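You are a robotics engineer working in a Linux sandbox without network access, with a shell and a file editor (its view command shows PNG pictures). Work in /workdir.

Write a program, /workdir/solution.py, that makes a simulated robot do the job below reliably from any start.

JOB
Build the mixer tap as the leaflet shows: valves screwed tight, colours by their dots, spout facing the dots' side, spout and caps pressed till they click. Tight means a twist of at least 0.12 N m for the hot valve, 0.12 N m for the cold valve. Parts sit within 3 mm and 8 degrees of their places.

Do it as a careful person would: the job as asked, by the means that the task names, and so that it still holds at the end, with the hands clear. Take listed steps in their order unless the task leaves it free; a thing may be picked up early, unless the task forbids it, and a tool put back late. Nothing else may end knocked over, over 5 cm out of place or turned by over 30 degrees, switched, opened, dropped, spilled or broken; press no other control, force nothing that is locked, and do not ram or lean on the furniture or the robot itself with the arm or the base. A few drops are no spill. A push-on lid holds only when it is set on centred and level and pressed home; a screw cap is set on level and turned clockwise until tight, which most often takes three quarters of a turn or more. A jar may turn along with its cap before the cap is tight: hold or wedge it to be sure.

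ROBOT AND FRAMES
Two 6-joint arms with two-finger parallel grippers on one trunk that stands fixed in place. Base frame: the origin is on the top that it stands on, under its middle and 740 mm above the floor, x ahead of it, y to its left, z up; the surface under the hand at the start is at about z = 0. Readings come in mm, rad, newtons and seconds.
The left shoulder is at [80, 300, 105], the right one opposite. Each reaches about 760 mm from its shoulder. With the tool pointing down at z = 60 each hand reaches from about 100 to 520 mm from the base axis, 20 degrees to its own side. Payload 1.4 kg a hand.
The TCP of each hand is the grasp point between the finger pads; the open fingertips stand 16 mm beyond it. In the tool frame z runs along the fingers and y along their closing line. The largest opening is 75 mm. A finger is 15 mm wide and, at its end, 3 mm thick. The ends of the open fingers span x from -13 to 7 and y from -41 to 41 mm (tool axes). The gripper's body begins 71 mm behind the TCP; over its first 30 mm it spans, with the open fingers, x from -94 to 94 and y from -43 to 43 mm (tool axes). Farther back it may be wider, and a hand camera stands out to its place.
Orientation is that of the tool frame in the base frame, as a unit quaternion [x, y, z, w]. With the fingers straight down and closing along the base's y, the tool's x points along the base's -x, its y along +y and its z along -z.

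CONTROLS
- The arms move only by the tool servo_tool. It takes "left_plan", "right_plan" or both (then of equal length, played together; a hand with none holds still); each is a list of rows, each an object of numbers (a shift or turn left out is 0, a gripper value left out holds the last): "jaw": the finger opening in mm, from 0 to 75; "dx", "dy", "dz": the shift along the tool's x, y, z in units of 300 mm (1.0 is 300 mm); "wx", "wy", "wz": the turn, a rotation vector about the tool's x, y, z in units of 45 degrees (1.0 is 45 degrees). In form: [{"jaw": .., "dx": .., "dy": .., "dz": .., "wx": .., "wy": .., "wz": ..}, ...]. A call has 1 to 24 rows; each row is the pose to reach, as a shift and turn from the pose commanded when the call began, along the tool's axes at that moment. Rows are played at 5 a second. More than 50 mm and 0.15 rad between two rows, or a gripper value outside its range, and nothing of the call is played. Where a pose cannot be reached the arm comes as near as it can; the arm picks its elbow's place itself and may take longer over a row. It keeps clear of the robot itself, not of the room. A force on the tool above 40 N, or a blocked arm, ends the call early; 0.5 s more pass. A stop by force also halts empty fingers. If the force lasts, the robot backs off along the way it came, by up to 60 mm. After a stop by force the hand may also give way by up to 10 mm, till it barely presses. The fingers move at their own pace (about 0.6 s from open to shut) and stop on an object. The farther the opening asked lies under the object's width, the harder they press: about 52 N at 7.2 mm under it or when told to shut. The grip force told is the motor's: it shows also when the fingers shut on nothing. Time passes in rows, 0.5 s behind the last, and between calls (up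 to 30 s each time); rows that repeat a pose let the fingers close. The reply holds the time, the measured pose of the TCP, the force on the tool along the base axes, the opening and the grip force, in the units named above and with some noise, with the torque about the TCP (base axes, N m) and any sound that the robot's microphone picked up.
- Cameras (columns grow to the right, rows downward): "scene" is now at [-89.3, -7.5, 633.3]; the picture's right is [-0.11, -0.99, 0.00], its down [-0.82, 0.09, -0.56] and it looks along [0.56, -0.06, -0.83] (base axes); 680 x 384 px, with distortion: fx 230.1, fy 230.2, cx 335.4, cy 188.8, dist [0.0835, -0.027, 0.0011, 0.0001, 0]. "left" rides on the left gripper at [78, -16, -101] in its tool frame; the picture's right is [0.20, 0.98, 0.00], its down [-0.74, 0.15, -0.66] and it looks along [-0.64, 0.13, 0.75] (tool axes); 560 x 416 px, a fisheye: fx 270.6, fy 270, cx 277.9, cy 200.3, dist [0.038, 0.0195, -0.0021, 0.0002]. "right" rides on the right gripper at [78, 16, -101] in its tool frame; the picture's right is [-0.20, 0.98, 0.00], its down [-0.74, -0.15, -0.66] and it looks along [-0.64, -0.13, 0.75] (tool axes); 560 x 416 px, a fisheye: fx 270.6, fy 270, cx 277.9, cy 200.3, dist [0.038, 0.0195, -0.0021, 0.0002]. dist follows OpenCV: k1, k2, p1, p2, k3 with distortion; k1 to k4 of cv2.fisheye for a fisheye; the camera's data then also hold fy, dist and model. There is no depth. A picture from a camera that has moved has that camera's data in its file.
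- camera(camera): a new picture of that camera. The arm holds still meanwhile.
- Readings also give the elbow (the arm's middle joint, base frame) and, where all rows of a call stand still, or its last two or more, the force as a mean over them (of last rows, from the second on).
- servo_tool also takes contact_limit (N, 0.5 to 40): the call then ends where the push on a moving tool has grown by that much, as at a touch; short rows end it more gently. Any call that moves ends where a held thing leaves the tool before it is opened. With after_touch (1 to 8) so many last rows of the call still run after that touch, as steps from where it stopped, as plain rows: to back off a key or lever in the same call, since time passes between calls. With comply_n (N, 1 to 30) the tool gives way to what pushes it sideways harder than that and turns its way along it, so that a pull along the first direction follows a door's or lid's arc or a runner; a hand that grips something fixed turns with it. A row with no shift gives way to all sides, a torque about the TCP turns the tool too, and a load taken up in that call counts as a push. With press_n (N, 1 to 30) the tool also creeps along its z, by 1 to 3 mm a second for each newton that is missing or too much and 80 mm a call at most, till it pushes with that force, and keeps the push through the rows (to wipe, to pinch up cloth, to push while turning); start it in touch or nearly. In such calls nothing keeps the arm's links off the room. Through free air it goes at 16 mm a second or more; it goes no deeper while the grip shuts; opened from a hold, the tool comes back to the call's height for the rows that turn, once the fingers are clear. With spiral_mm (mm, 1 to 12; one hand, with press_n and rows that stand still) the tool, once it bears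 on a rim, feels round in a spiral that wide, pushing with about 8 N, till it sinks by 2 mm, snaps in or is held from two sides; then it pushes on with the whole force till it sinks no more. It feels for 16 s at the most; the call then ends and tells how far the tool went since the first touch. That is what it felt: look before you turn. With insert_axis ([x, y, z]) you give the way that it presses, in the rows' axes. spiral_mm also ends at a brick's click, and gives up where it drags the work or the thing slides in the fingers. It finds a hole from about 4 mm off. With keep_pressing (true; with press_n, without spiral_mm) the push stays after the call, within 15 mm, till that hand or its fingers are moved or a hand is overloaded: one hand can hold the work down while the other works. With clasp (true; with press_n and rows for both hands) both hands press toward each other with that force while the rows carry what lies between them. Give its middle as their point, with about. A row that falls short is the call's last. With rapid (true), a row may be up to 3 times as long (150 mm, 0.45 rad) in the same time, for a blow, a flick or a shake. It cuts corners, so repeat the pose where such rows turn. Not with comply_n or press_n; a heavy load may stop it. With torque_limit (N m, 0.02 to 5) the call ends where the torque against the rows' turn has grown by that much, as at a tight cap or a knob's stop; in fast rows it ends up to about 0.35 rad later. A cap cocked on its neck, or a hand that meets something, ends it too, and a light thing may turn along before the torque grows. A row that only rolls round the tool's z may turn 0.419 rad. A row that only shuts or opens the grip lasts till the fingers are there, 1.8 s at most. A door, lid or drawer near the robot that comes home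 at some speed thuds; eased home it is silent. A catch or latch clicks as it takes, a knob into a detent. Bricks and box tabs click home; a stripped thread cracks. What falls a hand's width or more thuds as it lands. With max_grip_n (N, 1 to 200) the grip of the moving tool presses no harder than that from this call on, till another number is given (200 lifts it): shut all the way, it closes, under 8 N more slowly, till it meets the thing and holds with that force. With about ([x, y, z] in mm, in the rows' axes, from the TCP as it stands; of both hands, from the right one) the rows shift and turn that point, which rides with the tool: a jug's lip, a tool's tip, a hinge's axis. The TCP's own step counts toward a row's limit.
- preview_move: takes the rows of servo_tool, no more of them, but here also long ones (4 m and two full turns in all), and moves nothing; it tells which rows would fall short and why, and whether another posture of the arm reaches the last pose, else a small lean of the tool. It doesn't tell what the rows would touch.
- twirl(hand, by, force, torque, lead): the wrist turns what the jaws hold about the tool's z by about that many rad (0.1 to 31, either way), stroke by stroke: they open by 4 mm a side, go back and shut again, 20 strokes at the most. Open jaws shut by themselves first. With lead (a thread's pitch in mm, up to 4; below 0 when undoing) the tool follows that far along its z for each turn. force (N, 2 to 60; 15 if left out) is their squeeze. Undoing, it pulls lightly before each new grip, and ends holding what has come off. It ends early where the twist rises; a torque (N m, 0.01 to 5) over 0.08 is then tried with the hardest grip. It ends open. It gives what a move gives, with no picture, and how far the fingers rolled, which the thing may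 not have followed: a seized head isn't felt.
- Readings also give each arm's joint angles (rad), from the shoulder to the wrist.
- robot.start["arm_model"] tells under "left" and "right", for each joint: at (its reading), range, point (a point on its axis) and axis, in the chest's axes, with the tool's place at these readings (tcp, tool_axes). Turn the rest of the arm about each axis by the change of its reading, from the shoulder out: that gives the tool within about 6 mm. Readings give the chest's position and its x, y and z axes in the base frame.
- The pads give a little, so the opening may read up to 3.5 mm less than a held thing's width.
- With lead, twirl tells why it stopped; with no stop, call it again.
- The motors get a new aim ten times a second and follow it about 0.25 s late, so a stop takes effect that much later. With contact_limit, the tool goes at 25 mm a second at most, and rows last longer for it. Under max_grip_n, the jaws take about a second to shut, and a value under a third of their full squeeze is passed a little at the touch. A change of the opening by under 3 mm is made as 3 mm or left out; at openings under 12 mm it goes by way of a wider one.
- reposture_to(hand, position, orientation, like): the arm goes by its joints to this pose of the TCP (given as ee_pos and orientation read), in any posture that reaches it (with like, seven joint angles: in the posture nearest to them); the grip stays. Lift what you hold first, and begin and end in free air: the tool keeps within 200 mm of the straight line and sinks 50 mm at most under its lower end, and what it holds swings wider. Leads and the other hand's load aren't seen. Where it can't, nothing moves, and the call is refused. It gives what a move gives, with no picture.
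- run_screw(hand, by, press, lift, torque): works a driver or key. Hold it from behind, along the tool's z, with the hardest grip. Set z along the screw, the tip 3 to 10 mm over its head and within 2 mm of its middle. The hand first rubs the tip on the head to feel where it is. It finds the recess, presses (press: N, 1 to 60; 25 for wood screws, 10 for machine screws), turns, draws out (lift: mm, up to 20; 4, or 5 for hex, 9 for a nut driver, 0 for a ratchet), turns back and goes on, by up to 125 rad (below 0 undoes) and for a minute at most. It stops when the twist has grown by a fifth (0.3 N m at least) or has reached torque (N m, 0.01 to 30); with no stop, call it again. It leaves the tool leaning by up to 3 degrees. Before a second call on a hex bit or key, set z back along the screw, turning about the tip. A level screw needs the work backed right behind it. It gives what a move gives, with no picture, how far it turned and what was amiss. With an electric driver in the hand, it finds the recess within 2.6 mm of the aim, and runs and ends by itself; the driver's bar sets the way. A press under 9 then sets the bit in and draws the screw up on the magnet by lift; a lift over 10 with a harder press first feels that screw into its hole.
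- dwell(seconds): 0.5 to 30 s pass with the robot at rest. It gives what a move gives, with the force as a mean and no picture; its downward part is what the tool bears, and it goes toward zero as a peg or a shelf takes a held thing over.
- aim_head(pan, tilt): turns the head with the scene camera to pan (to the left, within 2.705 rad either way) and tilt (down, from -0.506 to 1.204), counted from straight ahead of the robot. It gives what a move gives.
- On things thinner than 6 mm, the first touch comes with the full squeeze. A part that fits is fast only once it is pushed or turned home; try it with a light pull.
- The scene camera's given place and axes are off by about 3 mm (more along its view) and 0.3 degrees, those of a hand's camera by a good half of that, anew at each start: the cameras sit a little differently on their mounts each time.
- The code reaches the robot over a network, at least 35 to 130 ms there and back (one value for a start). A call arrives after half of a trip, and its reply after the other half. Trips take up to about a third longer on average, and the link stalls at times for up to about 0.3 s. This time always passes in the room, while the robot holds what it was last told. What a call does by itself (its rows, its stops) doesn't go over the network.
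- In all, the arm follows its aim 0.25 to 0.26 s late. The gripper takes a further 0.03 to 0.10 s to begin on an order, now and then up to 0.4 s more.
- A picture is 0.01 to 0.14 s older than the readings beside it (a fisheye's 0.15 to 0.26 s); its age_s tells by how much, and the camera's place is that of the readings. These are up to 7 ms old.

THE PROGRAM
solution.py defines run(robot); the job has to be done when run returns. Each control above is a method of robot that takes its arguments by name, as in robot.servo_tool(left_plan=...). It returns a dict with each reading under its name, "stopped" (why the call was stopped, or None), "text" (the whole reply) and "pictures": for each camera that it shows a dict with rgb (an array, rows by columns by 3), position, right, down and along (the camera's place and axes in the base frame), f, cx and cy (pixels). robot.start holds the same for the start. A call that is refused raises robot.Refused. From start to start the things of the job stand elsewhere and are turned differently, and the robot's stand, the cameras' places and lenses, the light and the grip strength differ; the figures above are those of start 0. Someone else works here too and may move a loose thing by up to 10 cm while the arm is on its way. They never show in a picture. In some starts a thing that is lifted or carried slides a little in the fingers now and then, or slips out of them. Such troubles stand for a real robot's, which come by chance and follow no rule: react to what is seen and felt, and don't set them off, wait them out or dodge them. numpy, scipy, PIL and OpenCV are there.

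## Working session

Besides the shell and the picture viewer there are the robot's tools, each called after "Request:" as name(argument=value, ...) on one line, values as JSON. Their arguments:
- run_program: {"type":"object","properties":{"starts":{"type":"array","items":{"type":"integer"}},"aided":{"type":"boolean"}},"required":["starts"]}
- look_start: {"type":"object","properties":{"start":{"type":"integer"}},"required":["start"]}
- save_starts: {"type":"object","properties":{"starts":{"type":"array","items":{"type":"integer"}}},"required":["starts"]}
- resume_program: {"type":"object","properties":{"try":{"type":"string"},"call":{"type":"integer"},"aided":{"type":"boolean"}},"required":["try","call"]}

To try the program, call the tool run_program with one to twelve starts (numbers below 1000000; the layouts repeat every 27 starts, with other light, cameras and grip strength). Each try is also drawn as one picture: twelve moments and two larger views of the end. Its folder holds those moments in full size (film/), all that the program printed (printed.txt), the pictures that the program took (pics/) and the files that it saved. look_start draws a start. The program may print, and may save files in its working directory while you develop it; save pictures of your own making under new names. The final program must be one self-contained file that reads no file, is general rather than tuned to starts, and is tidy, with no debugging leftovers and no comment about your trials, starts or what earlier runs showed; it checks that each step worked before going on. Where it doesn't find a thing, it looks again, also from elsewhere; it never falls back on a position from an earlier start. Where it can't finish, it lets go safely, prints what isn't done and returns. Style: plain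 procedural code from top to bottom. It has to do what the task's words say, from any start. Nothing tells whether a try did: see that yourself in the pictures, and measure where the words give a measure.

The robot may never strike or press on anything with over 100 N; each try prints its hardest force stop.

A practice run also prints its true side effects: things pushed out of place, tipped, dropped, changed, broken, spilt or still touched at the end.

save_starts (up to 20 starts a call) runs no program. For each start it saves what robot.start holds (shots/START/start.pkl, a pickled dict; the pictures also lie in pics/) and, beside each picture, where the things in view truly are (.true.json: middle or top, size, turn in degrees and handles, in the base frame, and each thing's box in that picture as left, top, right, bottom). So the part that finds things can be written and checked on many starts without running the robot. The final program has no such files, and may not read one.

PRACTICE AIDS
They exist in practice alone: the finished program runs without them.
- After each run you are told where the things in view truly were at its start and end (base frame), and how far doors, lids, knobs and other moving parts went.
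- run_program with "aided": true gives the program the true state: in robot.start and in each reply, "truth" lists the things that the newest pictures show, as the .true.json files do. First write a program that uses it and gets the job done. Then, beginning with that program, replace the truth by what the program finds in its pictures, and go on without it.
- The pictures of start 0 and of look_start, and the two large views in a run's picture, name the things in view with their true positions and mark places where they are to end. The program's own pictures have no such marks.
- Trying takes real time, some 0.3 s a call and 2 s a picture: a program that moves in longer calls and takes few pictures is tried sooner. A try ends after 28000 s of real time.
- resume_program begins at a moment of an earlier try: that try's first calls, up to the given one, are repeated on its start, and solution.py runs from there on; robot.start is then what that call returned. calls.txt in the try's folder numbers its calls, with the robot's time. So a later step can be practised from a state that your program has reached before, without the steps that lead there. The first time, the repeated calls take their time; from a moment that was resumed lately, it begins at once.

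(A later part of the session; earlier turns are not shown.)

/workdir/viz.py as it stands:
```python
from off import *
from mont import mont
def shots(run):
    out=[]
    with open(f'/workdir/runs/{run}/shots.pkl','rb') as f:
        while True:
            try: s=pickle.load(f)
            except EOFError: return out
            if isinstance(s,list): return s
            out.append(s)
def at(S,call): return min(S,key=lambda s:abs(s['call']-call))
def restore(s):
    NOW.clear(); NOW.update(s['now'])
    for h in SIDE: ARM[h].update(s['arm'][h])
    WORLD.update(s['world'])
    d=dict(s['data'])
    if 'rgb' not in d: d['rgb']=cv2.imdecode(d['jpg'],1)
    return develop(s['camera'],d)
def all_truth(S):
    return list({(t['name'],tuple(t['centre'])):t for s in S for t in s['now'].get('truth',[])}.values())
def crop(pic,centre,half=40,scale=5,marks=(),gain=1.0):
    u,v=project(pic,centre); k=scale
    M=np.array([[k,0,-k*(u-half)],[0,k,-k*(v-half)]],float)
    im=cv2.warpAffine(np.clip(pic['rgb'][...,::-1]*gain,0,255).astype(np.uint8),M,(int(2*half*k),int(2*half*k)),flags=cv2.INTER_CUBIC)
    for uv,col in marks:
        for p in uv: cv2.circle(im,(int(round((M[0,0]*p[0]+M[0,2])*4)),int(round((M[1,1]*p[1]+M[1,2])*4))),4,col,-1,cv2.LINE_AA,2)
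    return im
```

```bash
cd /workdir; ls; wc -l src/*.py; cat mk.sh; cat d3.py; cat d4.py
```

```text
T22.pkl
c1.py
c2.py
cal_043_start0.pkl
cal_043_start1.pkl
cal_043_start16.pkl
cal_043_start4.pkl
cal_043_start6.pkl
cal_043_start8.pkl
cam.py
d1.py
d2.py
d3.py
d4.py
dbg.py
dbg_end.py
dev.py
dev2.py
dev3.py
dr.py
e1.py
e10.py
e11.py
e12.py
e13.py
e14.py
e2.py
e3.py
e4.py
e5.py
e6.py
e7.py
e8.py
e9.py
ed.py
ed1.py
ed2.py
ev.sh
evA1.pkl
evA2.pkl
evB1.pkl
evB2.pkl
fit12.pkl
fit22.pkl
fit25.pkl
fit8.pkl
fl.sh
flips.pkl
fs.py
g1.py
g2.py
kin.py
last.py
lib0.py
look.py
mk.sh
mkr.sh
mont.py
o1.txt
o2.txt
off.py
p1.py
p2.py
p3.py
p4.py
p5.py
p6.py
p7.py
pics
plan0.py
pv.py
q1.py
q10.py
q11.py
q12.py
q13.py
q14.py
q15.py
q16.py
q17.py
q18.py
q19.py
q2.py
q20.py
q21.py
q22.py
q23.py
q24.py
q25.py
q3.py
q30.py
q31.py
q32.py
q33.py
q34.py
q35.py
q36.py
q37.py
q38.py
q39.py
q4.py
q40.py
q41.py
q5.py
q6.py
q7.py
q8.py
q9.py
r.py
runs
shots
solution.py
sp.py
src
src_032
src_037
src_041
src_042
src_044
st.py
start0
sub.py
summ.py
t1.py
t10.py
t11.py
t12.py
t13.py
t2.py
t3.py
t4.py
t5.py
t6.py
t7.py
t8.py
t9.py
top.py
v
vdev.py
vis.py
viz.py
   169 src/a_kin.py
   264 src/b_space.py
   278 src/c_plan.py
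   135 src/d_move.py
   156 src/e_picture.py
   122 src/f_search.py
   209 src/g_outline.py
    52 src/h_survey.py
   110 src/i_calibrate.py
   263 src/j_find.py
   185 src/k_handle.py
   389 src/l_mount.py
    19 src/z_run.py
  2351 total
#!/bin/sh
# mk.sh [final | file.py]
cd /workdir
if [ "$1" = final ]; then cat src/*.py > solution.py; else cat src/[a-y]_*.py dbg.py ${1:-src/z_run.py} dbg_end.py > solution.py; fi
python3 -m pyflakes solution.py 2>/dev/null | head; python3 -c "import solution"
from viz import *
from multiprocessing import Pool
rows=pickle.load(open('flips.pkl','rb'))
def one(i):
    k,tilt,run,c,t,s=rows[i]
    pic=restore(s); WORLD['fallen']={k}; C=np.array(t['centre'],float)
    WORLD['fixtures'].pop('block 2',None)
    WORLD['parts']=[p for p in WORLD['parts'] if p['pose'] and length(middle(p['kind'],p['pose'])-C)>30]
    if in_view(pic,C+circle(8,5,6),450).mean()<0.6: return None
    t0=time.time(); F=recognise(pic); dt=time.time()-t0
    T=[(KINDS.get(u['name']),np.array(u['centre'],float),u) for u in s['now']['truth']]
    def cen(f): return f['pose'][0]+f['pose'][1]@[0,-44.5,80.5] if f['kind']=='spout' else middle(f['kind'],f['pose'])
    hit=[f for f in F if length(cen(f)-C)<25]
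    false=[(f['kind'],int(np.degrees(tilt_of(f['pose'][1])))) for f in F if not any(kk==f['kind'] and length(cen(f)-cc)<20 and abs(u['tilt']-np.degrees(tilt_of(f['pose'][1])))<25 for kk,cc,u in T)]
    return '%s%d %s:%d r%d %.0fs %s %s'%(k,tilt,run[9:],c,length(pic['eye']-C),dt,['%s e%.0f t%d y%d/%d'%(f['kind'],length(cen(f)-C),np.degrees(tilt_of(f['pose'][1])),np.degrees(np.arctan2(f['pose'][1][1,2],f['pose'][1][0,2])),t['yaw']) for f in hit],false or '')
if __name__=='__main__':
    idx=[i for i,r in enumerate(rows) if r[0] in sys.argv[1:]]
    with Pool(2) as P:
        for l in P.imap(one,idx):
            if l: print(l.replace("'",''))
from viz import *
rows=pickle.load(open('flips.pkl','rb')); ims=[]
for a in sys.argv[1:]:
    r,c=a.split(':')
    k,tilt,run,c,t,s=[x for x in rows if x[2].endswith('start'+r) and x[3]==int(c)][0]
    pic=restore(s); WORLD['fallen']={k}; C=np.array(t['centre'],float); WORLD['fixtures'].pop('block 2',None)
    WORLD['parts']=[p for p in WORLD['parts'] if p['pose'] and length(middle(p['kind'],p['pose'])-C)>30]
    G=[g for g in guesses(pic) if g[0]==k and length(middle(k,g[2])-C)<(60 if k=='spout' else 25)]; others=table_solids(*low_parts())
    fits=sorted([seek_outline(pic,k,g[1],g[2],resting_doubt(k,g[2],4,1,1),others,6,2) for g in G],key=lambda f:-f['merit'])
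    print(a,len(G),[(int(np.degrees(tilt_of(f['pose'][1]))),round(float(f['share']),2),int(f['support']),int(f['merit'])) for f in fits[:4]])
    marks=[(visible_outline(pic,k,G[0][1],fits[0]['pose'],others)[1],(0,255,0))] if fits else []
    ims.append(crop(pic,C,*((120,1.05) if k=='spout' else (50,2.52)),marks))
while len(ims)%6: ims.append(ims[0]*0)
cv2.imwrite('v/a.png',np.vstack([np.hstack(ims[k:k+6]) for k in range(0,len(ims),6)]))
```

```bash
cd /workdir; cat src/j_find.py
```

```text
# ------------------------------------------------------------------ finding the loose parts

CLOSE = 310.0
VALVE_SECTION = np.array([(1, 8.75), (10, 8.75), (20, 12.5), (34, 10.7), (46, 6.5), (52, 3), (58, 3), (64, 3), (69, 3)])


def loose_parts(kind=None, side=None):
    return [part for part in WORLD["parts"] if part["pose"] and not part["seated"]
            and kind in (None, part["kind"]) and (side is None or part["side"] in (None, side))]


def low_parts():
    return [part for part in loose_parts() if not part.get("in_stand")]


def is_known(part):
    return any(part is other for other in WORLD["parts"])


def forget(part):
    WORLD["parts"] = [other for other in WORLD["parts"] if other is not part]


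def lying_valve(place):
    """A valve at rest with its middle over a place: on the table, or leaning on a fixture under one end."""
    along, radius = VALVE_SECTION.T
    P = place[0] + (along - 35)[:, None] * place[1][:, 0] + 3 * UP
    low = [shape for shape in table_solids(*WORLD["parts"]) if shape[0][2] < 14]
    z = radius + np.max([(solid_distance(shape, P) < 0) * 2 * shape[0][2] for shape in low], 0)
    lines = [np.polyfit(along[[i, j]], z[[i, j]], 1) for i in range(3) for j in range(3, len(z))]
    line = max(lines, key=lambda line: np.polyval(line, 26))
    axes = place[1] @ rot(1, np.arccos(np.clip(line[0], -0.7, 0.7)))
    return place[0] + np.polyval(line, 35) * UP - 35 * axes[:, 2], axes


def valve_side(picture, pose):
    """Hot or cold by the colour of a valve's collar; None if neither shows."""
    P = pose[0] + np.vstack([circle(4.8, z, 8) for z in (38, 42, 46)]) @ pose[1].T
    red, blue = (evidence([picture], P, colour).mean() for colour in ("red", "blue"))
    return None if max(red, blue) < -0.55 else "hot" if red > blue else "cold"


def in_view(picture, P, far):
    """Which points the picture shows from no farther than this and not at a flat angle."""
    way = picture["eye"] - P
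    seen = usable(picture, project(picture, P)) & (length(way) < far) & (unit(way)[:, 2] > 0.25)
    seen[seen] = ~hidden(picture["eye"], P[seen], table_solids(*low_parts()) + POST + arm_mount(picture["camera"])[:1] + picture["solids"])
    return seen


def well_shown(picture, kind, pose, far):
    P = load_balls(kind, pose)[:, :3]
    return usable(picture, project(picture, P)).mean() > 0.7 and in_view(picture, P, far).mean() > 0.4


def lowest_point(kind, pose):
    balls = load_balls(kind, pose)
    return min(balls[:, :3] - balls[:, 3:] * UP, key=lambda point: point[2])


def leaning_spouts(eye, flat):
    """Poses of a spout, propped up one way or another, that look from the eye much like this flat one."""
    riser, poses = flat[0] + 50 * flat[1][:, 2], []
    for roll in np.radians([-50, -32, -15, 0, 15, 32, 50]):
        for pitch in np.radians([-30, -15, 0, 15, 30]):
            axes = flat[1] @ rot(1, pitch) @ rot(2, roll)
            pose = riser - 50 * axes[:, 2], axes
            poses.append(shifted(pose, -(eye - riser) / (eye - riser)[2] * lowest_point("spout", pose)[2]))
    return poses


def fallen_guesses(bare, centre, kind):
    """The ways in which a cover, a cap or the spout may have come to rest after a fall."""
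    found = []
    if kind == "spout":
        foot, axes = shifted(WORLD["fixtures"]["stand"], HOLE_FLOOR * UP)
        found += [(kind, None, (foot, rot(2, angle) @ axes)) for angle in np.radians(np.arange(-40, 41, 10))]
        for name, way in (("left spout", -1), ("right spout", 1)):
            score, place = locate([bare], name, centre, 300, 3)[0]
            if score > 0.1:
                found += [(kind, None, pose) for pose in leaning_spouts(bare["eye"], on_side(kind, place[0], yaw_of(place[1]), way))]
    for name, side in {"cover": [("fallen cover", None)], "cap": [("hot cap", "hot"), ("cold cap", "cold")]}.get(kind, []):
        for score, (spot, _) in locate([bare], name, centre, 330, 2.5, count=4):
            poses = [with_middle(kind, spot + MIDDLES[kind], rot(1, np.pi))] + [on_side(kind, spot, yaw, 1) for yaw in YAWS[::2]]
            found += [(kind, side, pose) for pose in poses] * (score > 0.15)
    return found


def resting_doubt(kind, pose, across, high, tilt):
    """Covariance of the pose of a part at rest. A fallen one may be turned or propped up more than was guessed."""
    if kind == "spout" and not is_upright(pose):
        tilt = 8 if middle(kind, pose)[2] > 16 else tilt
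        return doubt(pose, lowest_point(kind, pose), [across + 2, across + 2, high], [tilt, tilt, 5])
    return doubt(pose, middle(kind, pose), [across, across, high], [tilt, tilt, 5 if kind == "valve" or is_upright(pose) else 12])


def guesses(picture):
    """Kinds, sides and poses of what may be parts in a picture."""
    solids = table_solids(*low_parts(), *(WORLD["fixtures"][name] for name in WORLD["fixtures"] if "wall" in name))
    bare = cover_solids(picture, solids + held_solids() + PLATES + POST[:2], 1.0)
    centre = (picture["eye"] + 130 * picture["axes"][:, 2]) * FLAT
    found = []
    if "block" in WORLD["fixtures"]:
        found += [("valve", None, chain(WORLD["fixtures"]["block"], (np.array([x, 0, HOLE_FLOOR]), np.eye(3)))) for x in BLOCK_HOLES]
    for name in ("hot valve", "cold valve", "handle", "cover", "hot cap", "cold cap"):
        side, kind = name.split() if " " in name else (None, name)
        for score, place in locate([bare], name, centre, 330, 2.5, count=3 if side else 5):
            if score > 0.25 and kind == "valve":
                place = locate([bare], name, place[0], 6, 1, yaw_of(place[1]) + np.radians(np.arange(-12, 13, 2)))[0][1]
                found += [(kind, side, lying_valve((place[0], rot(2, aside) @ place[1]))) for aside in (-0.1, 0, 0.1)]
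            elif score > 0.25:
                found.append((kind, side, place))
    for kind in WORLD["fallen"] - {part["kind"] for part in WORLD["parts"] if part["kind"] == "spout" and not (part["pose"] and not part["seated"])}:
        found += fallen_guesses(bare, centre, kind)
    return [guess for guess in found if well_shown(picture, guess[0], guess[2], 450)]


def has_bore(picture, pose):
    """Whether a cover's top shows as a dark hole with a lighter rim all round."""
    hole, rim = (sample(picture["image"], project(picture, pose[0] + circle(r, z, 12) @ pose[1].T)).mean(1) for r, z in ((3.5, 26), (9.5, 25)))
    return np.percentile(rim, 10) > 0.25 + 1.5 * np.percentile(hole, 70)


def recognise(picture):
    """The loose parts whose outlines a picture from a hand shows."""
    others, fits, found = table_solids(*low_parts()) + held_solids(), [], []
    for kind, side, pose in guesses(picture):
        fallen = kind == "spout" or kind != "valve" and not is_upright(pose)
        fit = seek_outline(picture, kind, side, pose, resting_doubt(kind, pose, 4, 1, 1), others, 12 if fallen else 6, 2)
        if kind == "valve":
            side = valve_side(picture, fit["pose"])
        if (fit["share"] > max(LEAST_SHARE[kind], 0.5 * fallen) and fit["support"] > (70 if kind == "spout" else 22)
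                and (kind != "valve" or side) and (kind != "cover" or fallen or has_bore(picture, fit["pose"]))):
            rank = fit["merit"] + {"spout": 200 - 0.5 * min(middle(kind, pose)[2], 30), "valve": 30, "cover": 20}.get(kind, 0)
            fits.append((rank - 5 * fallen, kind, side, fit["pose"]))
    for _, kind, side, pose in sorted(fits, key=lambda row: -row[0]):
        centre = middle(kind, pose)
        if all(solid_distance(shape, centre) > 6 and not kind == part["kind"] == "spout"
               for part in found for shape in moved(SOLIDS[part["kind"]], part["pose"])):
            found.append(dict(kind=kind, side=side, pose=pose, seated=False, range=length(centre - picture["eye"])))
    return found


def nearest_turn(kind, pose, like):
    """Of the poses in which a part looks the same, the one turned most like another."""
    axes = pose[1] @ rot(2, SYMMETRY[kind])
    return pose[0], axes[np.argmax((axes * like[1]).sum((1, 2)))]


def note_parts(picture):
    """Brings what is known of the loose parts up to date."""
    shown = []
    for new in recognise(picture):
        centre = middle(new["kind"], new["pose"])
        same = [part for part in loose_parts(new["kind"], new["side"])
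                if part["kind"] == "spout" or length(middle(part["kind"], part["pose"]) - centre) < 25]
        if not same:
            WORLD["parts"].append(new)
        elif new["range"] < max(same[0]["range"], 230):
            same[0].update(new, pose=nearest_turn(new["kind"], new["pose"], same[0]["pose"]))
        shown.append(same[0] if same else new)
    for part in low_parts():
        P = part["pose"][0] + MIDDLES[part["kind"]][2] * part["pose"][1][:, 2] + circle(5, 0, 6)
        if not any(part is other for other in shown) and in_view(picture, P, 400).all() and evidence([picture], P, "table").mean() > 0.6:
            forget(part)
    corners = (WORLD["unseen"][:, None] + circle(30, 8, 4)).reshape(-1, 3)
    WORLD["unseen"] = WORLD["unseen"][~in_view(picture, corners, 360).reshape(-1, 4).all(1)]


def note_fixtures(picture):
    """Looks for the valve block till it has been measured once, and measures it and the spout's stand better."""
    fixtures, doubts = WORLD["fixtures"], WORLD["doubts"]
    if "block" not in doubts:
        find_fixture(without([picture], "board", "stand", "leaflet"), "block", YAWS[:7:6], 0.6)
    for name, pose in [(name, fixtures[name]) for name in ("block", "stand") if name in fixtures]:
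        cov = doubts.get(name, doubt(pose, pose[0], [7, 7, 0.01], [0.01, 0.01, 1.5]))
        if length(pose[0] - picture["eye"]) < 520 and in_view(picture, pose[0] + circle(26, 30, 8), 520).mean() > 0.5:
            blur = doubt(pose, picture["eye"], 1.5, 0.4)
            better = refine(picture, name, None, pose, cov, blur, table_solids(pose) + held_solids(), 16)
            if better:
                fixtures[name], doubts[name] = better["pose"], better["cov"]
    for part in loose_parts("spout"):
        if part.get("in_stand"):
            part["pose"] = shifted(fixtures["stand"], HOLE_FLOOR * UP)


def take_note(picture):
    note_fixtures(picture)
    note_parts(picture)
    return picture


def look_at(target, near, far, *without):
    """A picture of a point from whichever free hand gets a view of it, or None."""
    for hand in sorted(SIDE, key=lambda hand: length(target - arm_foot(hand))):
        if ARM[hand]["calibrated"] and not ARM[hand]["held"] and park(OTHER[hand]):
            q, score = view_options(hand, target, near, far, *without)
            if any(travel(hand, q[k], 75) for k in np.argsort(-score)[:2]):
                return take_note(photograph(hand))
    return None


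def inspect(part):
    """Looks at a part from close by, and forgets it if it isn't there."""
    target = middle(part["kind"], part["pose"])
    for near, far in ((150, 240), (200, CLOSE - 10)):
        part["range"] = 999
        look_at(target, near, far, part)
        if part["range"] < CLOSE or not is_known(part):
            return
    forget(part)


def search_again(centre):
    """Counts the whole table as unseen, to be searched outward from a point."""
    cells = WORLD["cells"]
    free = np.min([solid_distance(shape, cells + 10 * UP) for shape in table_solids(*WORLD["parts"]) + POST], 0) > 0
    near = np.min([length(cells - arm_foot(hand)) for hand in SIDE], 0) < 800
    WORLD["unseen"] = cells[free & near][np.argsort(length(cells[free & near] - centre))]


def count_as_fallen(part, point):
    """Has a part searched for outward from a point, and from now on in all the ways in which it may lie."""
    forget(part)
    WORLD["fallen"].add(part["kind"])
    search_again(point * FLAT)


def find_parts(kind, side, count):
    """Loose parts of a kind, each seen from close by. Searches the table till there are that many."""
    while True:
        sure = [part for part in loose_parts(kind, side) if part["range"] < CLOSE]
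        unsure = [part for part in loose_parts(kind, side) if part["range"] >= CLOSE]
        if len(sure) >= count or not (unsure or len(WORLD["unseen"])):
            return sure
        if unsure:
            inspect(min(unsure, key=lambda part: part["range"]))
        else:
            cell, WORLD["unseen"] = WORLD["unseen"][0], WORLD["unseen"][1:]
            if not look_at(cell, 240, 330):
                WORLD["unseen"] = WORLD["unseen"][length(WORLD["unseen"] - cell) > 75]


def survey_parts():
    """Calibrates both arms on the board, then finds every part. False if neither arm could be calibrated."""
    WORLD["parts"].append(dict(kind="spout", side=None, pose=shifted(WORLD["fixtures"]["stand"], HOLE_FLOOR * UP),
                               seated=False, in_stand=True, range=0))
    pictures = []
    for hand in SIDE:
        park(OTHER[hand])
        pictures += calibrate(hand)
    pictures = [picture for picture in pictures if ARM[picture["camera"]]["calibrated"]]
    search_again(WORLD["board"][0])
    for note in (place_camera, note_fixtures, note_parts):
        for picture in pictures:
            note(picture)
    if pictures:
        for kind, side in dict.fromkeys((kind, side if kind in ("valve", "cap") else None) for kind, side in STEPS):
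            find_parts(kind, side, 2 if kind in ("cover", "handle") else 1)
    WORLD["clutter"] = 26.0
    return bool(pictures)
```

```bash
cd /workdir; cat src/k_handle.py src/z_run.py
```

```text
# ------------------------------------------------------------------ taking up and letting go

GRIP = {"valve": 200, "cover": 30, "handle": 200, "cap": 200, "spout": 200}
PRESS = 4


def refit(picture, part):
    """Measures a loose part anew where it is expected. False if it doesn't show there."""
    kind, pose = part["kind"], part["pose"]
    searches = [(resting_doubt(kind, pose, 6 * wider, 2 * wider, 3 if kind == "valve" else 1), 20 * wider) for wider in (1, 2)]
    if kind == "spout":
        searches = [(doubt(pose, pose[0], [2, 2, 1], [0.5, 0.5, 1]), 8) if part.get("in_stand") else (doubt(pose, middle(kind, pose), 4, 2), 20)]
    for cov, reach in searches:
        fit = seek_outline(picture, kind, part["side"], pose, cov, table_solids(part), reach, 4)
        if fit["share"] > LEAST_SHARE[kind] and fit["support"] > max(15, 0.75 * reach) and (kind != "spout" or fit["strain"] < 12):
            part["pose"] = fit["pose"]
            return True
    return False


def grip_doubt(hand, slide, pivot):
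    """Covariance of a held part that may have slid and pivoted between the pads by so much."""
    tool = tool_pose(hand)
    return doubt(held_pose(hand), tool[0] + tool[1] @ PAD, np.array([1, 0.25, 1]) * slide, np.array([0.4, 1, 0.4]) * pivot, tool[1])


def measure_held(hand, picture, cov, blur=0, over=(np.zeros(3), np.eye(3))):
    """Corrects how the held part sits in the fingers, and returns the doubt left in that; None if it doesn't show.

    over: how the picture shows the surroundings shifted from where they are thought to be."""
    part, tool = ARM[hand]["held"], chain(over, tool_pose(hand))

    def attempt(pivot, slack, reach):
        spin = rot(1, np.radians(pivot))
        start = chain(chain(tool, (PAD - spin @ PAD, spin)), part["in_hand"])
        return refine(picture, part["kind"], part["side"], start, cov + grip_doubt(hand, *slack), blur, table_solids(), reach)

    best = attempt(0, (0, 0), 10)
    others = [attempt(pivot, (1.5, 4), 10) for pivot in (-18, -9, 9, 18) if part["kind"] == "valve"]
    best = max([fit for fit in [best] + others if fit], key=lambda fit: fit["merit"] + 6 * (fit is best), default=None)
    if not best and (picture["camera"] == hand or part["kind"] == "spout"):
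        best = attempt(0, (6, 7), 26)
    if best:
        part["in_hand"] = chain(inverse(tool), best["pose"])
    return best and best["cov"]


def holding(hand):
    """Whether the part is still between the fingers. If it isn't, it will be searched for under the hand."""
    held = ARM[hand]["held"]
    if held and set_jaw(hand, 0, GRIP[held["kind"]]) < 3:
        ARM[hand]["held"] = None
        count_as_fallen(held, tool_pose(hand)[0])
    return ARM[hand]["held"] is not None


def still_there(part, hand):
    """Looks once more before a part is touched, and measures it anew if it shows well enough for that."""
    picture, before = photograph(hand), part["pose"]
    note_fixtures(picture)
    shown = in_view(picture, load_balls(part["kind"], before)[:, :3], 400).mean() > 0.45
    there = (part.get("in_stand") or shown) and refit(picture, part) or part.get("in_stand") or not shown
    found = part["pose"]
    note_parts(picture)
    if there:
        part["pose"] = found
    else:
        part["range"] = 999
        search_again(before[0])
    return there and is_known(part)


def close_in(hand, tool):
    """Brings the open fingers to a grasp along their own direction. False if something holds them off."""
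    return settle(hand, backed(tool, 22), 1) and (lower(hand, tool, 6, -tool[1][:, 2], 8) or length(tool_pose(hand)[0] - tool[0]) < 4)


def pick_up(part, plan):
    """Goes near a part, looks again, and takes it if it is still there. True when it is in the hand."""
    hand, kind, planned = plan["hand"], part["kind"], part["pose"]
    if not (park(OTHER[hand]) and reach(hand, backed(plan["tool"], plan["back"]), plan["jaw"]) and still_there(part, hand)):
        return False
    found = part["pose"]
    tool = chain(found, chain(inverse(planned), plan["tool"]))
    q, room = joints_for(hand, tool)
    if (length(tool[0] - plan["tool"][0]) > 14 or length(turn_vector(found[1] @ planned[1].T)) > 0.25 or room < 0
            or clearance(hand, q, plan["jaw"], obstacles(hand))[0, 1] < -1):
        return False
    if close_in(hand, tool):
        narrowest, widest = (4, 50) if "spot" in plan else (plan["width"] - 6, plan["width"] + 4)
        if kind == "spout":
            narrowest, widest = plan["width"] - 1.8, plan["width"] + 1.8
        if narrowest < set_jaw(hand, 0, GRIP[kind]) < widest or kind == "handle" and abs(opening(hand) - plan["width"]) < 4:
            part.update(pose=None, in_hand=plan["in_hand"], gripped=plan["in_hand"],
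                        width=max(plan["width"], opening(hand)), in_stand=False)
            ARM[hand]["held"] = part
            slide(hand, shifted(tool, plan["lift"] * UP), step=6)
            if holding(hand):
                measure_held(hand, photograph(hand), grip_doubt(hand, 2, 3))
            return ARM[hand]["held"] is not None
    ARM[hand]["barred"].append(q)
    set_jaw(hand, plan["jaw"])
    slide(hand, backed(tool, plan["back"]), fresh=True)
    part["range"] = 0 if part.get("in_stand") else 999
    return False


def drag(part, plan):
    """Goes near a part, looks again, sets the shut fingertips down lightly and draws them along the planned way."""
    hand, planned = plan["hand"], part["pose"]
    if not (park(OTHER[hand]) and reach(hand, shifted(plan["tool"], 26 * UP), 0) and still_there(part, hand)):
        return
    shift = chain(part["pose"], chain(inverse(planned), plan["tool"]))[0] - plan["tool"][0]
    tool = shifted(plan["tool"], shift)
    if length(shift) > 12:
        return
    if settle(hand, shifted(tool, 8 * UP), 1):
        lower(hand, tool, patience=9)
        going = bear_down(hand, PRESS, np.zeros(3))
        for step in np.diff(plan["way"], axis=0):
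            going = going and tool_pose(hand)[0][2] > tool[0][2] - 9 and bear_down(hand, PRESS, step)
        part["pose"] = plan["end"] if going else part["pose"]
    nudge(hand, 15 * UP, 8)
    slide(hand, shifted(tool_pose(hand), 15 * UP), fresh=True)
    part["range"] = 999


def let_go(hand, pose):
    """Opens the fingers and draws them back from the part, which now lies at this pose."""
    part, tool = ARM[hand]["held"], tool_pose(hand)
    set_jaw(hand, min(opening(hand) + 14, part["width"] + 12))
    ARM[hand]["held"] = None
    part["pose"] = pose
    slide(hand, backed(tool, 25), step=8, fresh=True)


def lower(hand, pose, step=3.0, up=UP, patience=3.5, guided=False):
    """Lowers the tool to a pose in short steps; False if it is held up. Unless guided, it is steered at each step."""
    lag = 0
    while lag < patience:
        above = (tool_pose(hand)[0] - pose[0]) @ up
        if above < 0.6:
            return True
        down = min(above, step)
        if not (nudge(hand, -down * up) if guided else slide(hand, shifted(pose, (above - down) * up), fresh=True)):
            return False
        lag = max(0, lag + max(down, 1.5) - above + (tool_pose(hand)[0] - pose[0]) @ up)
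    return False


def put_down(hand, spot):
    """Lays the held part on a spot of the table."""
    part = ARM[hand]["held"]
    tool = chain(spot, inverse(part["gripped"]))
    if not (reach(hand, shifted(tool, 30 * UP)) and holding(hand)):
        return False
    picture = photograph(hand)
    measure_held(hand, picture, grip_doubt(hand, 2, 3))
    note_parts(picture)
    balls = load_balls(part["kind"], chain(tool, part["in_hand"]))
    if min((solid_distance(shape, balls[:, :3]) - balls[:, 3]).min() for shape in table_solids()) < 8:
        return False
    tool = shifted(tool, (0.5 - (balls[:, 2] - balls[:, 3]).min()) * UP)
    settle(hand, shifted(tool, 8 * UP), 2)
    lower(hand, tool)
    let_go(hand, spot)
    if not is_upright(spot):
        WORLD["fallen"].add(part["kind"])
    part["range"] = 999
    return True


def set_aside(hand):
    """Lays the held part on the nearest bare spot where it can be let go, as it lay when it was taken."""
    for _ in range(4):
        if not holding(hand):
            return
        part = ARM[hand]["held"]
        poses = spot_poses(part["kind"], part["lay"])
        score = rate_places(hand, part["kind"], part["gripped"], part["width"], poses, 30, obstacles(hand), True)
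        score -= length(poses[0] - tool_pose(hand)[0]) / 300 + RANDOM.random(len(score)) / 3
        if score.max() > -50 and put_down(hand, some(poses, score.argmax())):
            return


def run(robot):
    NOW.update(robot.start, robot=robot)
    note_mounts(robot.start)
    for hand in SIDE:
        raise_arm(hand)
    left_over = list(STEPS)
    if survey_station() and survey_parts():
        while left_over and mount(*left_over[0]):
            left_over.pop(0)
        for part in WORLD["parts"] if not left_over else ():
            if part["seated"] and part["kind"] == "handle":
                square_up(part)
        for hand in SIDE:
            set_aside(hand)
            park(hand)
    if left_over:
        print("Not done:", ", ".join(f"{side} {kind}" if side else kind for kind, side in left_over))
    else:
        print("The tap is built.")
```

```bash
cd /workdir; cat src/l_mount.py
```

```text
# ------------------------------------------------------------------ putting parts in their places

# Offsets for the trials at a seat, along and across the direction in which the held part's place is least sure.
TRIALS = [(0, 0), (0, 0), (0, 0), (-2, 0), (2, 0), (0, 2), (0, -2), (-4.5, 0), (4.5, 0)]
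# The doubt in its place with which a part is tried.
SURE = {"valve": 0.9, "cover": 3.0, "handle": 1.2, "cap": 1.2, "spout": 0.7}
THREAD, PITCH = 5.0, 5.0 / 3
FLATS = np.pi / 3
TIGHT = 0.3
CLICKING = ("cap", "spout")
SQUARE = np.radians(3.5)


def board_in(picture):
    """The board as this picture shows it, and the doubt in that: near the hand it is truer than the calibration."""
    board, fit = WORLD["board"], measure_board(picture, False, 0.42, 15)
    return (fit["pose"], 2 * fit["cov"]) if fit else (board, doubt(board, picture["eye"], 2, 0.6))


def push_down(hand, force, **options):
    down = (read_pose(hand)[1].T @ -UP).tolist()
    send(hand, [ARM[hand]["aim"] or read_pose(hand)] * 10, press_n=force, insert_axis=down, **options)


def bear(hand, push, axes):
    """A step toward pushing straight down with this force, while the soft joints try to turn the tool from these axes."""
    force, now = np.array(NOW[hand + "_ft_force"]), read_pose(hand)
    aim = ARM[hand]["aim"] or now
    shift = unit(force * FLAT) * np.clip(0.7 * (length(force * FLAT) - 2), 0, 8) + np.clip(0.9 * (force[2] - push), -8, 8) * UP
    return send(hand, [(aim[0] + shift, turn(0.6 * turn_vector(axes @ now[1].T)) @ aim[1])] * 2)


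def ease_off(hand, axes):
    """Gives way till the tool hardly presses any more, but no higher than the arm can have been bent."""
    ceiling = read_pose(hand)[0][2] + 0.5 * NOW[hand + "_ft_force"][2] + 1
    for _ in range(25):
        force = np.array(NOW[hand + "_ft_force"])
        if force[2] < 5 and length(force * FLAT) < 9 or read_pose(hand)[0][2] > ceiling:
            break
        bear(hand, 1.5, axes)


def least_sure(cov):
    """The largest level spread of a place, and its direction."""
    values, vectors = np.linalg.eigh(cov[..., :2, :2])
    return np.sqrt(values[..., 1]), vectors[..., 1]


def watch(hand, point, merit):
    """Brings the free hand to a view of a point on the held part. merit rates the camera's places; zero won't do."""
    other = OTHER[hand]
    views = [view_options(other, point, near, far, openness=10) for near, far in ((140, 300), (300, 600))]
    q, score = (np.concatenate(values) for values in zip(*views))
    if not (ARM[other]["calibrated"] and len(q)):
        return False
    lowered, worth = moved(arm_solids(hand, joints(hand)), (-30 * UP, np.eye(3))), merit(true_camera(other, q)[0])
    score = np.where((worth > 0) & (clearance(other, q, 75, lowered)[:, 1] > 14), score + 8 * worth, -99)
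    return any(score[k] > -50 and travel(other, q[k], 75) for k in np.argsort(-score)[:2])


def observe(hand, camera, board, cov):
    """Measures the held part against the board in a new picture. Returns the doubt left; None if it doesn't show."""
    picture = photograph(camera)
    seen, blur = board_in(picture)
    return measure_held(hand, picture, cov, carried(blur, held_pose(hand)[0] - seen[0]), chain(seen, inverse(board)))


def locate_held(hand, board, cov, views):
    """Measures the held part with both hands' cameras, and from up to so many new views while its place is in doubt."""
    def merit(eyes):
        way = held_pose(hand)[0] - eyes
        along = way[:, :, None] * way[:, None]
        error = (length(way)[:, None, None] ** 2 * np.eye(3) - along) / 500 ** 2 + along / 60 ** 2
        after = least_sure(np.linalg.inv(np.linalg.inv(cov[:3, :3]) + np.linalg.inv(error)))[0]
        return np.maximum(0.85 - after / least_sure(cov)[0], 0)

    def looked(camera):
        left = observe(hand, camera, board, cov)
        return cov if left is None else left

    cov = looked(hand)
    if not is_parked(OTHER[hand]):
        cov = looked(OTHER[hand])
    for _ in range(views):
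        if least_sure(cov)[0] < SURE[ARM[hand]["held"]["kind"]] or not watch(hand, held_pose(hand)[0] + 6 * UP, merit):
            break
        cov = looked(OTHER[hand])
    return cov


def feed(hand, seat):
    """Feeds the held part past the mouth of its seat, which is given in the board's frame. True if it shows there."""
    part, board = ARM[hand]["held"], WORLD["board"]
    kind, entry = part["kind"], ENTRY_Z[part["kind"]]

    def tool_at(z, aside=0):
        return shifted(chain(chain(board, (seat[0] * FLAT + z * UP, seat[1])), inverse(part["in_hand"])), aside)

    def stirred(cov, slide, pivot):
        return cov + grip_doubt(hand, slide, pivot) + doubt(seat, seat[0], slide / 2, 0.2)

    if not (reach(hand, tool_at(entry + HOVER + 3)) and holding(hand)):
        return False
    board, cov = board_in(photograph(hand))[0], np.zeros((6, 6))
    for trial, (along, across) in enumerate(TRIALS):
        for views in (2, 1, 0):
            cov = locate_held(hand, board, stirred(cov, 2.5, 3) if views == 2 and trial % 3 == 0 else stirred(cov, 0.4, 0.2), views)
            way = np.r_[least_sure(cov)[1], 0]
            aside = along * way + across * np.cross(UP, way)
            goal, tool = tool_at(entry + HOVER, aside), tool_pose(hand)
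            q, room = joints_for(hand, tool_at(seat[0][2]))
            if length(turn_vector(goal[1] @ tool[1].T)) > 0.17 or room < 0 or clearance(hand, q, opening(hand), table_solids()).min() < -3:
                return False
            settle(hand, goal, 0.7)
            if length((goal[0] - tool[0]) * FLAT) < 2.5:
                break
        axes = read_pose(hand)[1]
        lower(hand, tool_at(entry - 1, aside), patience=4.5)
        if not lower(hand, tool_at(seat[0][2] + (2 if kind == "spout" else -2)), 3, patience=6, guided=True) and kind == "valve" and trial > 1:
            push_down(hand, 10, spiral_mm=4)
        if NOW["clicked"]:
            return True
        if not holding(hand):
            return False
        ease_off(hand, axes)
        cov = locate_held(hand, board, stirred(cov, 1.5, 2), 0)
        foot = chain(inverse(board), held_pose(hand))[0]
        if foot[2] < PAST[kind] and length((foot - seat[0]) * FLAT) < 6:
            return True
        if abs(foot[2] - entry) < 6:
            gain = cov[2] / (cov[2, 2] + 0.5)
            part["in_hand"] = chain(inverse(tool_pose(hand)), nudged(held_pose(hand), gain * (entry + 0.3 - foot[2])))
            cov = cov - np.outer(gain, cov[2])
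        nudge(hand, (entry + HOVER - foot[2]) * UP)
        settle(hand, shifted(tool_pose(hand), (entry + HOVER + 2 - held_pose(hand)[0][2]) * UP), 2)
    return False


def face_front(hand, part):
    """Turns the spout, gripped loose in its socket, till its outlet is straight ahead. After the click it is locked."""
    foot, axes = part["pose"]
    outlet = foot + axes @ SPOUT_LINE[-2]
    for _ in range(4):
        if not watch(hand, outlet, lambda eyes: np.maximum(3 * length(np.cross(unit(outlet - eyes), axes[:, 0])) - 2.2, 0.01)):
            break
        seen = off_seat(photograph(OTHER[hand]), part, [0.4, 0.4, 2], 1.2, np.radians(np.arange(-15, 16, 3)))
        if seen and seen["blur"] < np.radians(1):
            if abs(seen["yaw"]) < np.radians(1.5):
                break
            back = rot(2, -seen["yaw"])
            slide(hand, chain((foot - back @ foot, back), tool_pose(hand)), fresh=True)
    park(OTHER[hand])


def press_home(hand, part):
    """Pushes the held part down, harder step by step, till there is a click. Then takes the push off."""
    if part["kind"] == "spout" and not NOW["clicked"]:
        face_front(hand, part)
    (start, axes), push = read_pose(hand), 6.0
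    for _ in range(45):
        if NOW["clicked"] or length((read_pose(hand)[0] - start) * [2, 2, 1]) > 32 or not bear(hand, push, axes):
            break
        push += 2 if length(NOW[hand + "_ft_force"] * FLAT) < 7 else 0.3
    ease_off(hand, axes)


def release(plan):
    set_jaw(plan["hand"], plan["jaw"])
    slide(plan["hand"], backed(tool_pose(plan["hand"]), BACK_OFF), fresh=True)


def take_again(part, pose):
    """Takes a fresh hold of a part that stands on the board at this pose. Returns the grasp, or None."""
    kind = part["kind"]
    plans = [pick for hand in working_hands() for pick in picks(hand, part, pose, obstacles(hand, part, other=PARK))]
    plan = max(plans, key=lambda pick: pick["score"] - 8 * pick["tool"][1][2, 2] * (kind != "spout") + RANDOM.random() / 2, default=None)
    hand = plan and plan["hand"]
    if not (plan and park(OTHER[hand]) and reach(hand, backed(plan["tool"], BACK_OFF), plan["jaw"])):
        return None
    tool = chain(board_in(photograph(hand))[0], chain(inverse(WORLD["board"]), plan["tool"]))
    if close_in(hand, tool) and abs(set_jaw(hand, 0, GRIP[kind]) - plan["width"]) < 5:
        return plan
    release(plan)
    return None


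def press_again(part, high):
    """Presses a part home that stands this high over its seat."""
    plan = take_again(part, shifted(part["pose"], high * UP))
    if plan:
        if part["kind"] in CLICKING:
            press_home(plan["hand"], part)
        else:
            axes = read_pose(plan["hand"])[1]
            push_down(plan["hand"], 10, spiral_mm=3)
            ease_off(plan["hand"], axes)
        release(plan)


def off_seat(picture, part, shifts=(0.4, 0.4, 5), tilt=0.5, turns=(0,)):
    """How far over its seat a picture shows a part, how far turned, and the doubt in that turn. None if it isn't there."""
    kind, board = part["kind"], board_in(picture)[0]
    seat = chain(board, chain(inverse(WORLD["board"]), part["pose"]))
    others = table_solids(part, WORLD["board"]) + moved(SOLIDS["board"], board)
    cov = doubt(seat, seat[0], shifts, [tilt, tilt, 5])
    fits = [seek_outline(picture, kind, part["side"], (seat[0], rot(2, angle) @ seat[1]), cov, others, 4 + 2 * shifts[2]) for angle in turns]
    fit = max(fits, key=lambda fit: fit["merit"])
    if fit["share"] < LEAST_SHARE[kind]:
        return None
    return dict(high=(fit["pose"][0] - seat[0])[2], yaw=yaw_of(fit["pose"][1] @ seat[1].T), blur=np.sqrt(fit["cov"][5, 5]))


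def checked_height(part):
    """How far over its seat a part stands, as the nearer hand or else a view from elsewhere shows it; None if it isn't there."""
    hand = min(working_hands(), key=lambda hand: length(tool_pose(hand)[0] - part["pose"][0]))
    seen = off_seat(photograph(hand), part) if length(tool_pose(hand)[0] - part["pose"][0]) < 200 else None
    for near, far in ((150, 220), (200, 280)):
        if seen is None or seen["high"] > 2.5:
            picture = look_at(middle(part["kind"], part["pose"]), near, far, part)
            seen = picture and off_seat(picture, part) or seen
    return seen and seen["high"]


def square_up(part):
    """Looks at a mounted handle, and turns it back if two views in a row show that it isn't square to the board."""
    foot, axes = part["pose"]
    last = None
    for _ in range(8):
        picture = look_at(foot + 10 * UP, 150, 230, part)
        seen = picture and off_seat(picture, part, [0.4, 0.4, 0.6], 0.5, np.radians(np.arange(-40, 41, 10)))
        if not seen:
            continue
        if abs(seen["yaw"]) < SQUARE:
            return
        agreed, last = last is not None and abs(seen["yaw"] - last) < SQUARE, seen["yaw"]
        plan = agreed and take_again(part, (foot, rot(2, last) @ axes))
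        if plan:
            back, last = rot(2, -last), None
            settle(plan["hand"], chain((foot - back @ foot, back), tool_pose(plan["hand"])), 1)
            release(plan)


def nut_grips(board, side, yaws, lean, high):
    """Tool poses that hold the nut of a valve standing this high over its seat."""
    foot = board[0] + board[1] @ [SOCKET_X[side], 0, SEAT_Z["valve"]] + np.reshape(high, (-1, 1)) * UP
    return around(foot + 27.5 * UP, tool_axes(yaws, lean), foot[:, 2] + 23.5)


def stroke_plan(side):
    """The hand, lean, first heading and sweep that turn a valve farthest at one go."""
    yaws, options = np.radians(np.arange(360, -360, -5.0)), []
    for hand in SIDE:
        solids = obstacles(hand, other=PARK)
        for lean in np.radians([0, 12, 24, 36, 48, -12]):
            tools = nut_grips(WORLD["board"], side, yaws, lean, 2)
            good = (rate(hand, tools, 42, solids) > -2) & (rate(hand, backed(tools, BACK_OFF), 42, solids) > -2.5)
            run = 0
            for yaw, usable_here in zip(yaws, good & ARM[hand]["calibrated"]):
                run = run + 1 if usable_here else 0
                sweep = np.radians(5 * (run - 1))
                options.append((min(sweep, 3.7) - 2.5 * abs(lean) + 0.1 * sweep, hand, lean, yaw + sweep, sweep))
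    return max((option for option in options if option[4] > 0.65), default=[0])[1:]


def screw_down(part):
    """Turns a valve clockwise, stroke by stroke, till it twice resists with a firm twist."""
    side, plan = part["side"], stroke_plan(part["side"])
    if not plan:
        return False
    hand, lean, first, sweep = plan
    board, turned = WORLD["board"], 0.0

    def grips(yaws, turns):
        return nut_grips(board, side, np.atleast_1d(yaws), lean, np.maximum(THREAD - PITCH * turns / (2 * np.pi) - 0.5, 0))

    def swing(start, end, turns, **options):
        yaws = np.linspace(start, end, int(abs(end - start) / 0.135) + 2)[1:]
        poses = zip(*grips(yaws, turns + max(start - end, 0) * np.linspace(0, 1, len(yaws))))
        return send(hand, [as_read(hand, pose) for pose in poses], **options)

    if not (park(OTHER[hand]) and reach(hand, backed(some(grips(first, 0), 0), BACK_OFF), 42)):
        return False
    board, yaw, stops = board_in(photograph(hand))[0], first, 0
    for _ in range(40):
        if turned > 5 * 2 * np.pi or not settle(hand, some(grips(yaw, turned), 0), 1) or not 19 < set_jaw(hand, 0, 30) < 27:
            break
        end = max(first - sweep, yaw - 3.45)
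        while stops < 2 and yaw > end + 0.25:
            before = tool_pose(hand)[1]
            free = swing(yaw, end, turned, torque_limit=TIGHT)
            gone = yaw - end if free else -turn_vector(tool_pose(hand)[1] @ before.T)[2]
            resisted = "torque" in (NOW["stopped"] or "")
            yaw, turned, stops = yaw - gone, turned + gone, 0 if not resisted else stops + 1 if gone < 0.35 else 1
            if not resisted:
                break
        if stops == 2:
            break
        set_jaw(hand, 42)
        back = min(yaw + FLATS * max(np.floor((first - yaw) / FLATS + 0.01), 1), first)
        swing(yaw, back, turned, fresh=True)
        yaw = back
    set_jaw(hand, 42)
    slide(hand, backed(tool_pose(hand), BACK_OFF), fresh=True)
    return stops == 2


def make_fast(part):
    """Screws or presses a part down on its seat till it shows there and is tight or has clicked. False if it won't."""
    NOW["clicked"] = part["clicked"]
    for _ in range(6):
        tight = part["kind"] != "valve" or screw_down(part)
        high = checked_height(part)
        if part["kind"] in CLICKING and NOW["clicked"]:
            return True
        if high is None:
            count_as_fallen(part, part["pose"][0])
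            return False
        if part["kind"] not in CLICKING and tight and high < 2.5:
            return True
        if part["kind"] != "valve":
            press_again(part, max(high, 1.5))
    return False


def put_in_place(hand, side, loosely):
    """Takes the held part to its seat and lets it go there. One that clicks is pressed first, unless it is to stay loose."""
    part, NOW["clicked"] = ARM[hand]["held"], False
    kind = part["kind"]
    for _ in range(3):
        score, seat = best_seat(hand, kind, side, part["in_hand"], part["width"], obstacles(hand))
        fed = score > -50 and feed(hand, chain(inverse(WORLD["board"]), seat))
        if fed or not holding(hand):
            break
    if not (fed and kind == "spout"):
        park(OTHER[hand])
    if fed:
        if kind in CLICKING and not loosely:
            press_home(hand, dict(part, pose=seat))
        part.update(seated=(kind, side), clicked=NOW["clicked"])
        let_go(hand, shifted(seat, -THREAD * UP * (kind == "valve")))


def plan_for(parts, side):
    """The part to take next and how: straight to its seat, by way of a better spot, or first dragged out of a tight place."""
    tight = []
    for planner in (lambda part: direct_plan(part, part["pose"], side), lambda part: detour_plan(part, side), swing_plan, drag_plan):
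        plans = [(part, plan) for part in parts for plan in [planner(part)] if plan]
        for part, plan in sorted(plans, key=lambda pair: -pair[1]["score"]):
            if plan["gain"] > 0.3 if "gain" in plan else plan["score"] > -3.3 or "spot" in plan and plan["ease"] > -2.6:
                return part, plan
            tight.append((part, plan))
    return tight[0] if tight else (None, None)


def mount(kind, side, loosely=False):
    """Finds a part of this kind and gets it to its seat, trying again after whatever goes amiss on the way.

    Where the spout on its stand bars the way to a part, it waits loosely in its socket till its turn comes."""
    for _ in range(24):
        for part in [part for part in WORLD["parts"] if part["seated"] == (kind, side)]:
            done = loosely or make_fast(part)
            if done or is_known(part):
                return done
        parts = find_parts(kind, side, 1)
        if not parts:
            return False
        part, plan = plan_for(parts, side)
        if not plan or plan.get("gain", 9) < 0.6:
            spouts = [spout for spout in loose_parts("spout") if spout is not parts[0] and length(spout["pose"][0] - parts[0]["pose"][0]) < 250]
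            if spouts and mount("spout", None, True):
                continue
        if not plan:
            for part in parts:
                part["range"] = 0 if part.get("in_stand") else 999
            continue
        hand, part["lay"] = plan["hand"], part["pose"]
        if "way" in plan:
            drag(part, plan)
            continue
        if not pick_up(part, plan):
            continue
        if "spot" in plan:
            put_down(hand, plan["spot"])
        else:
            put_in_place(hand, side, loosely)
        set_aside(hand)
    return False
```

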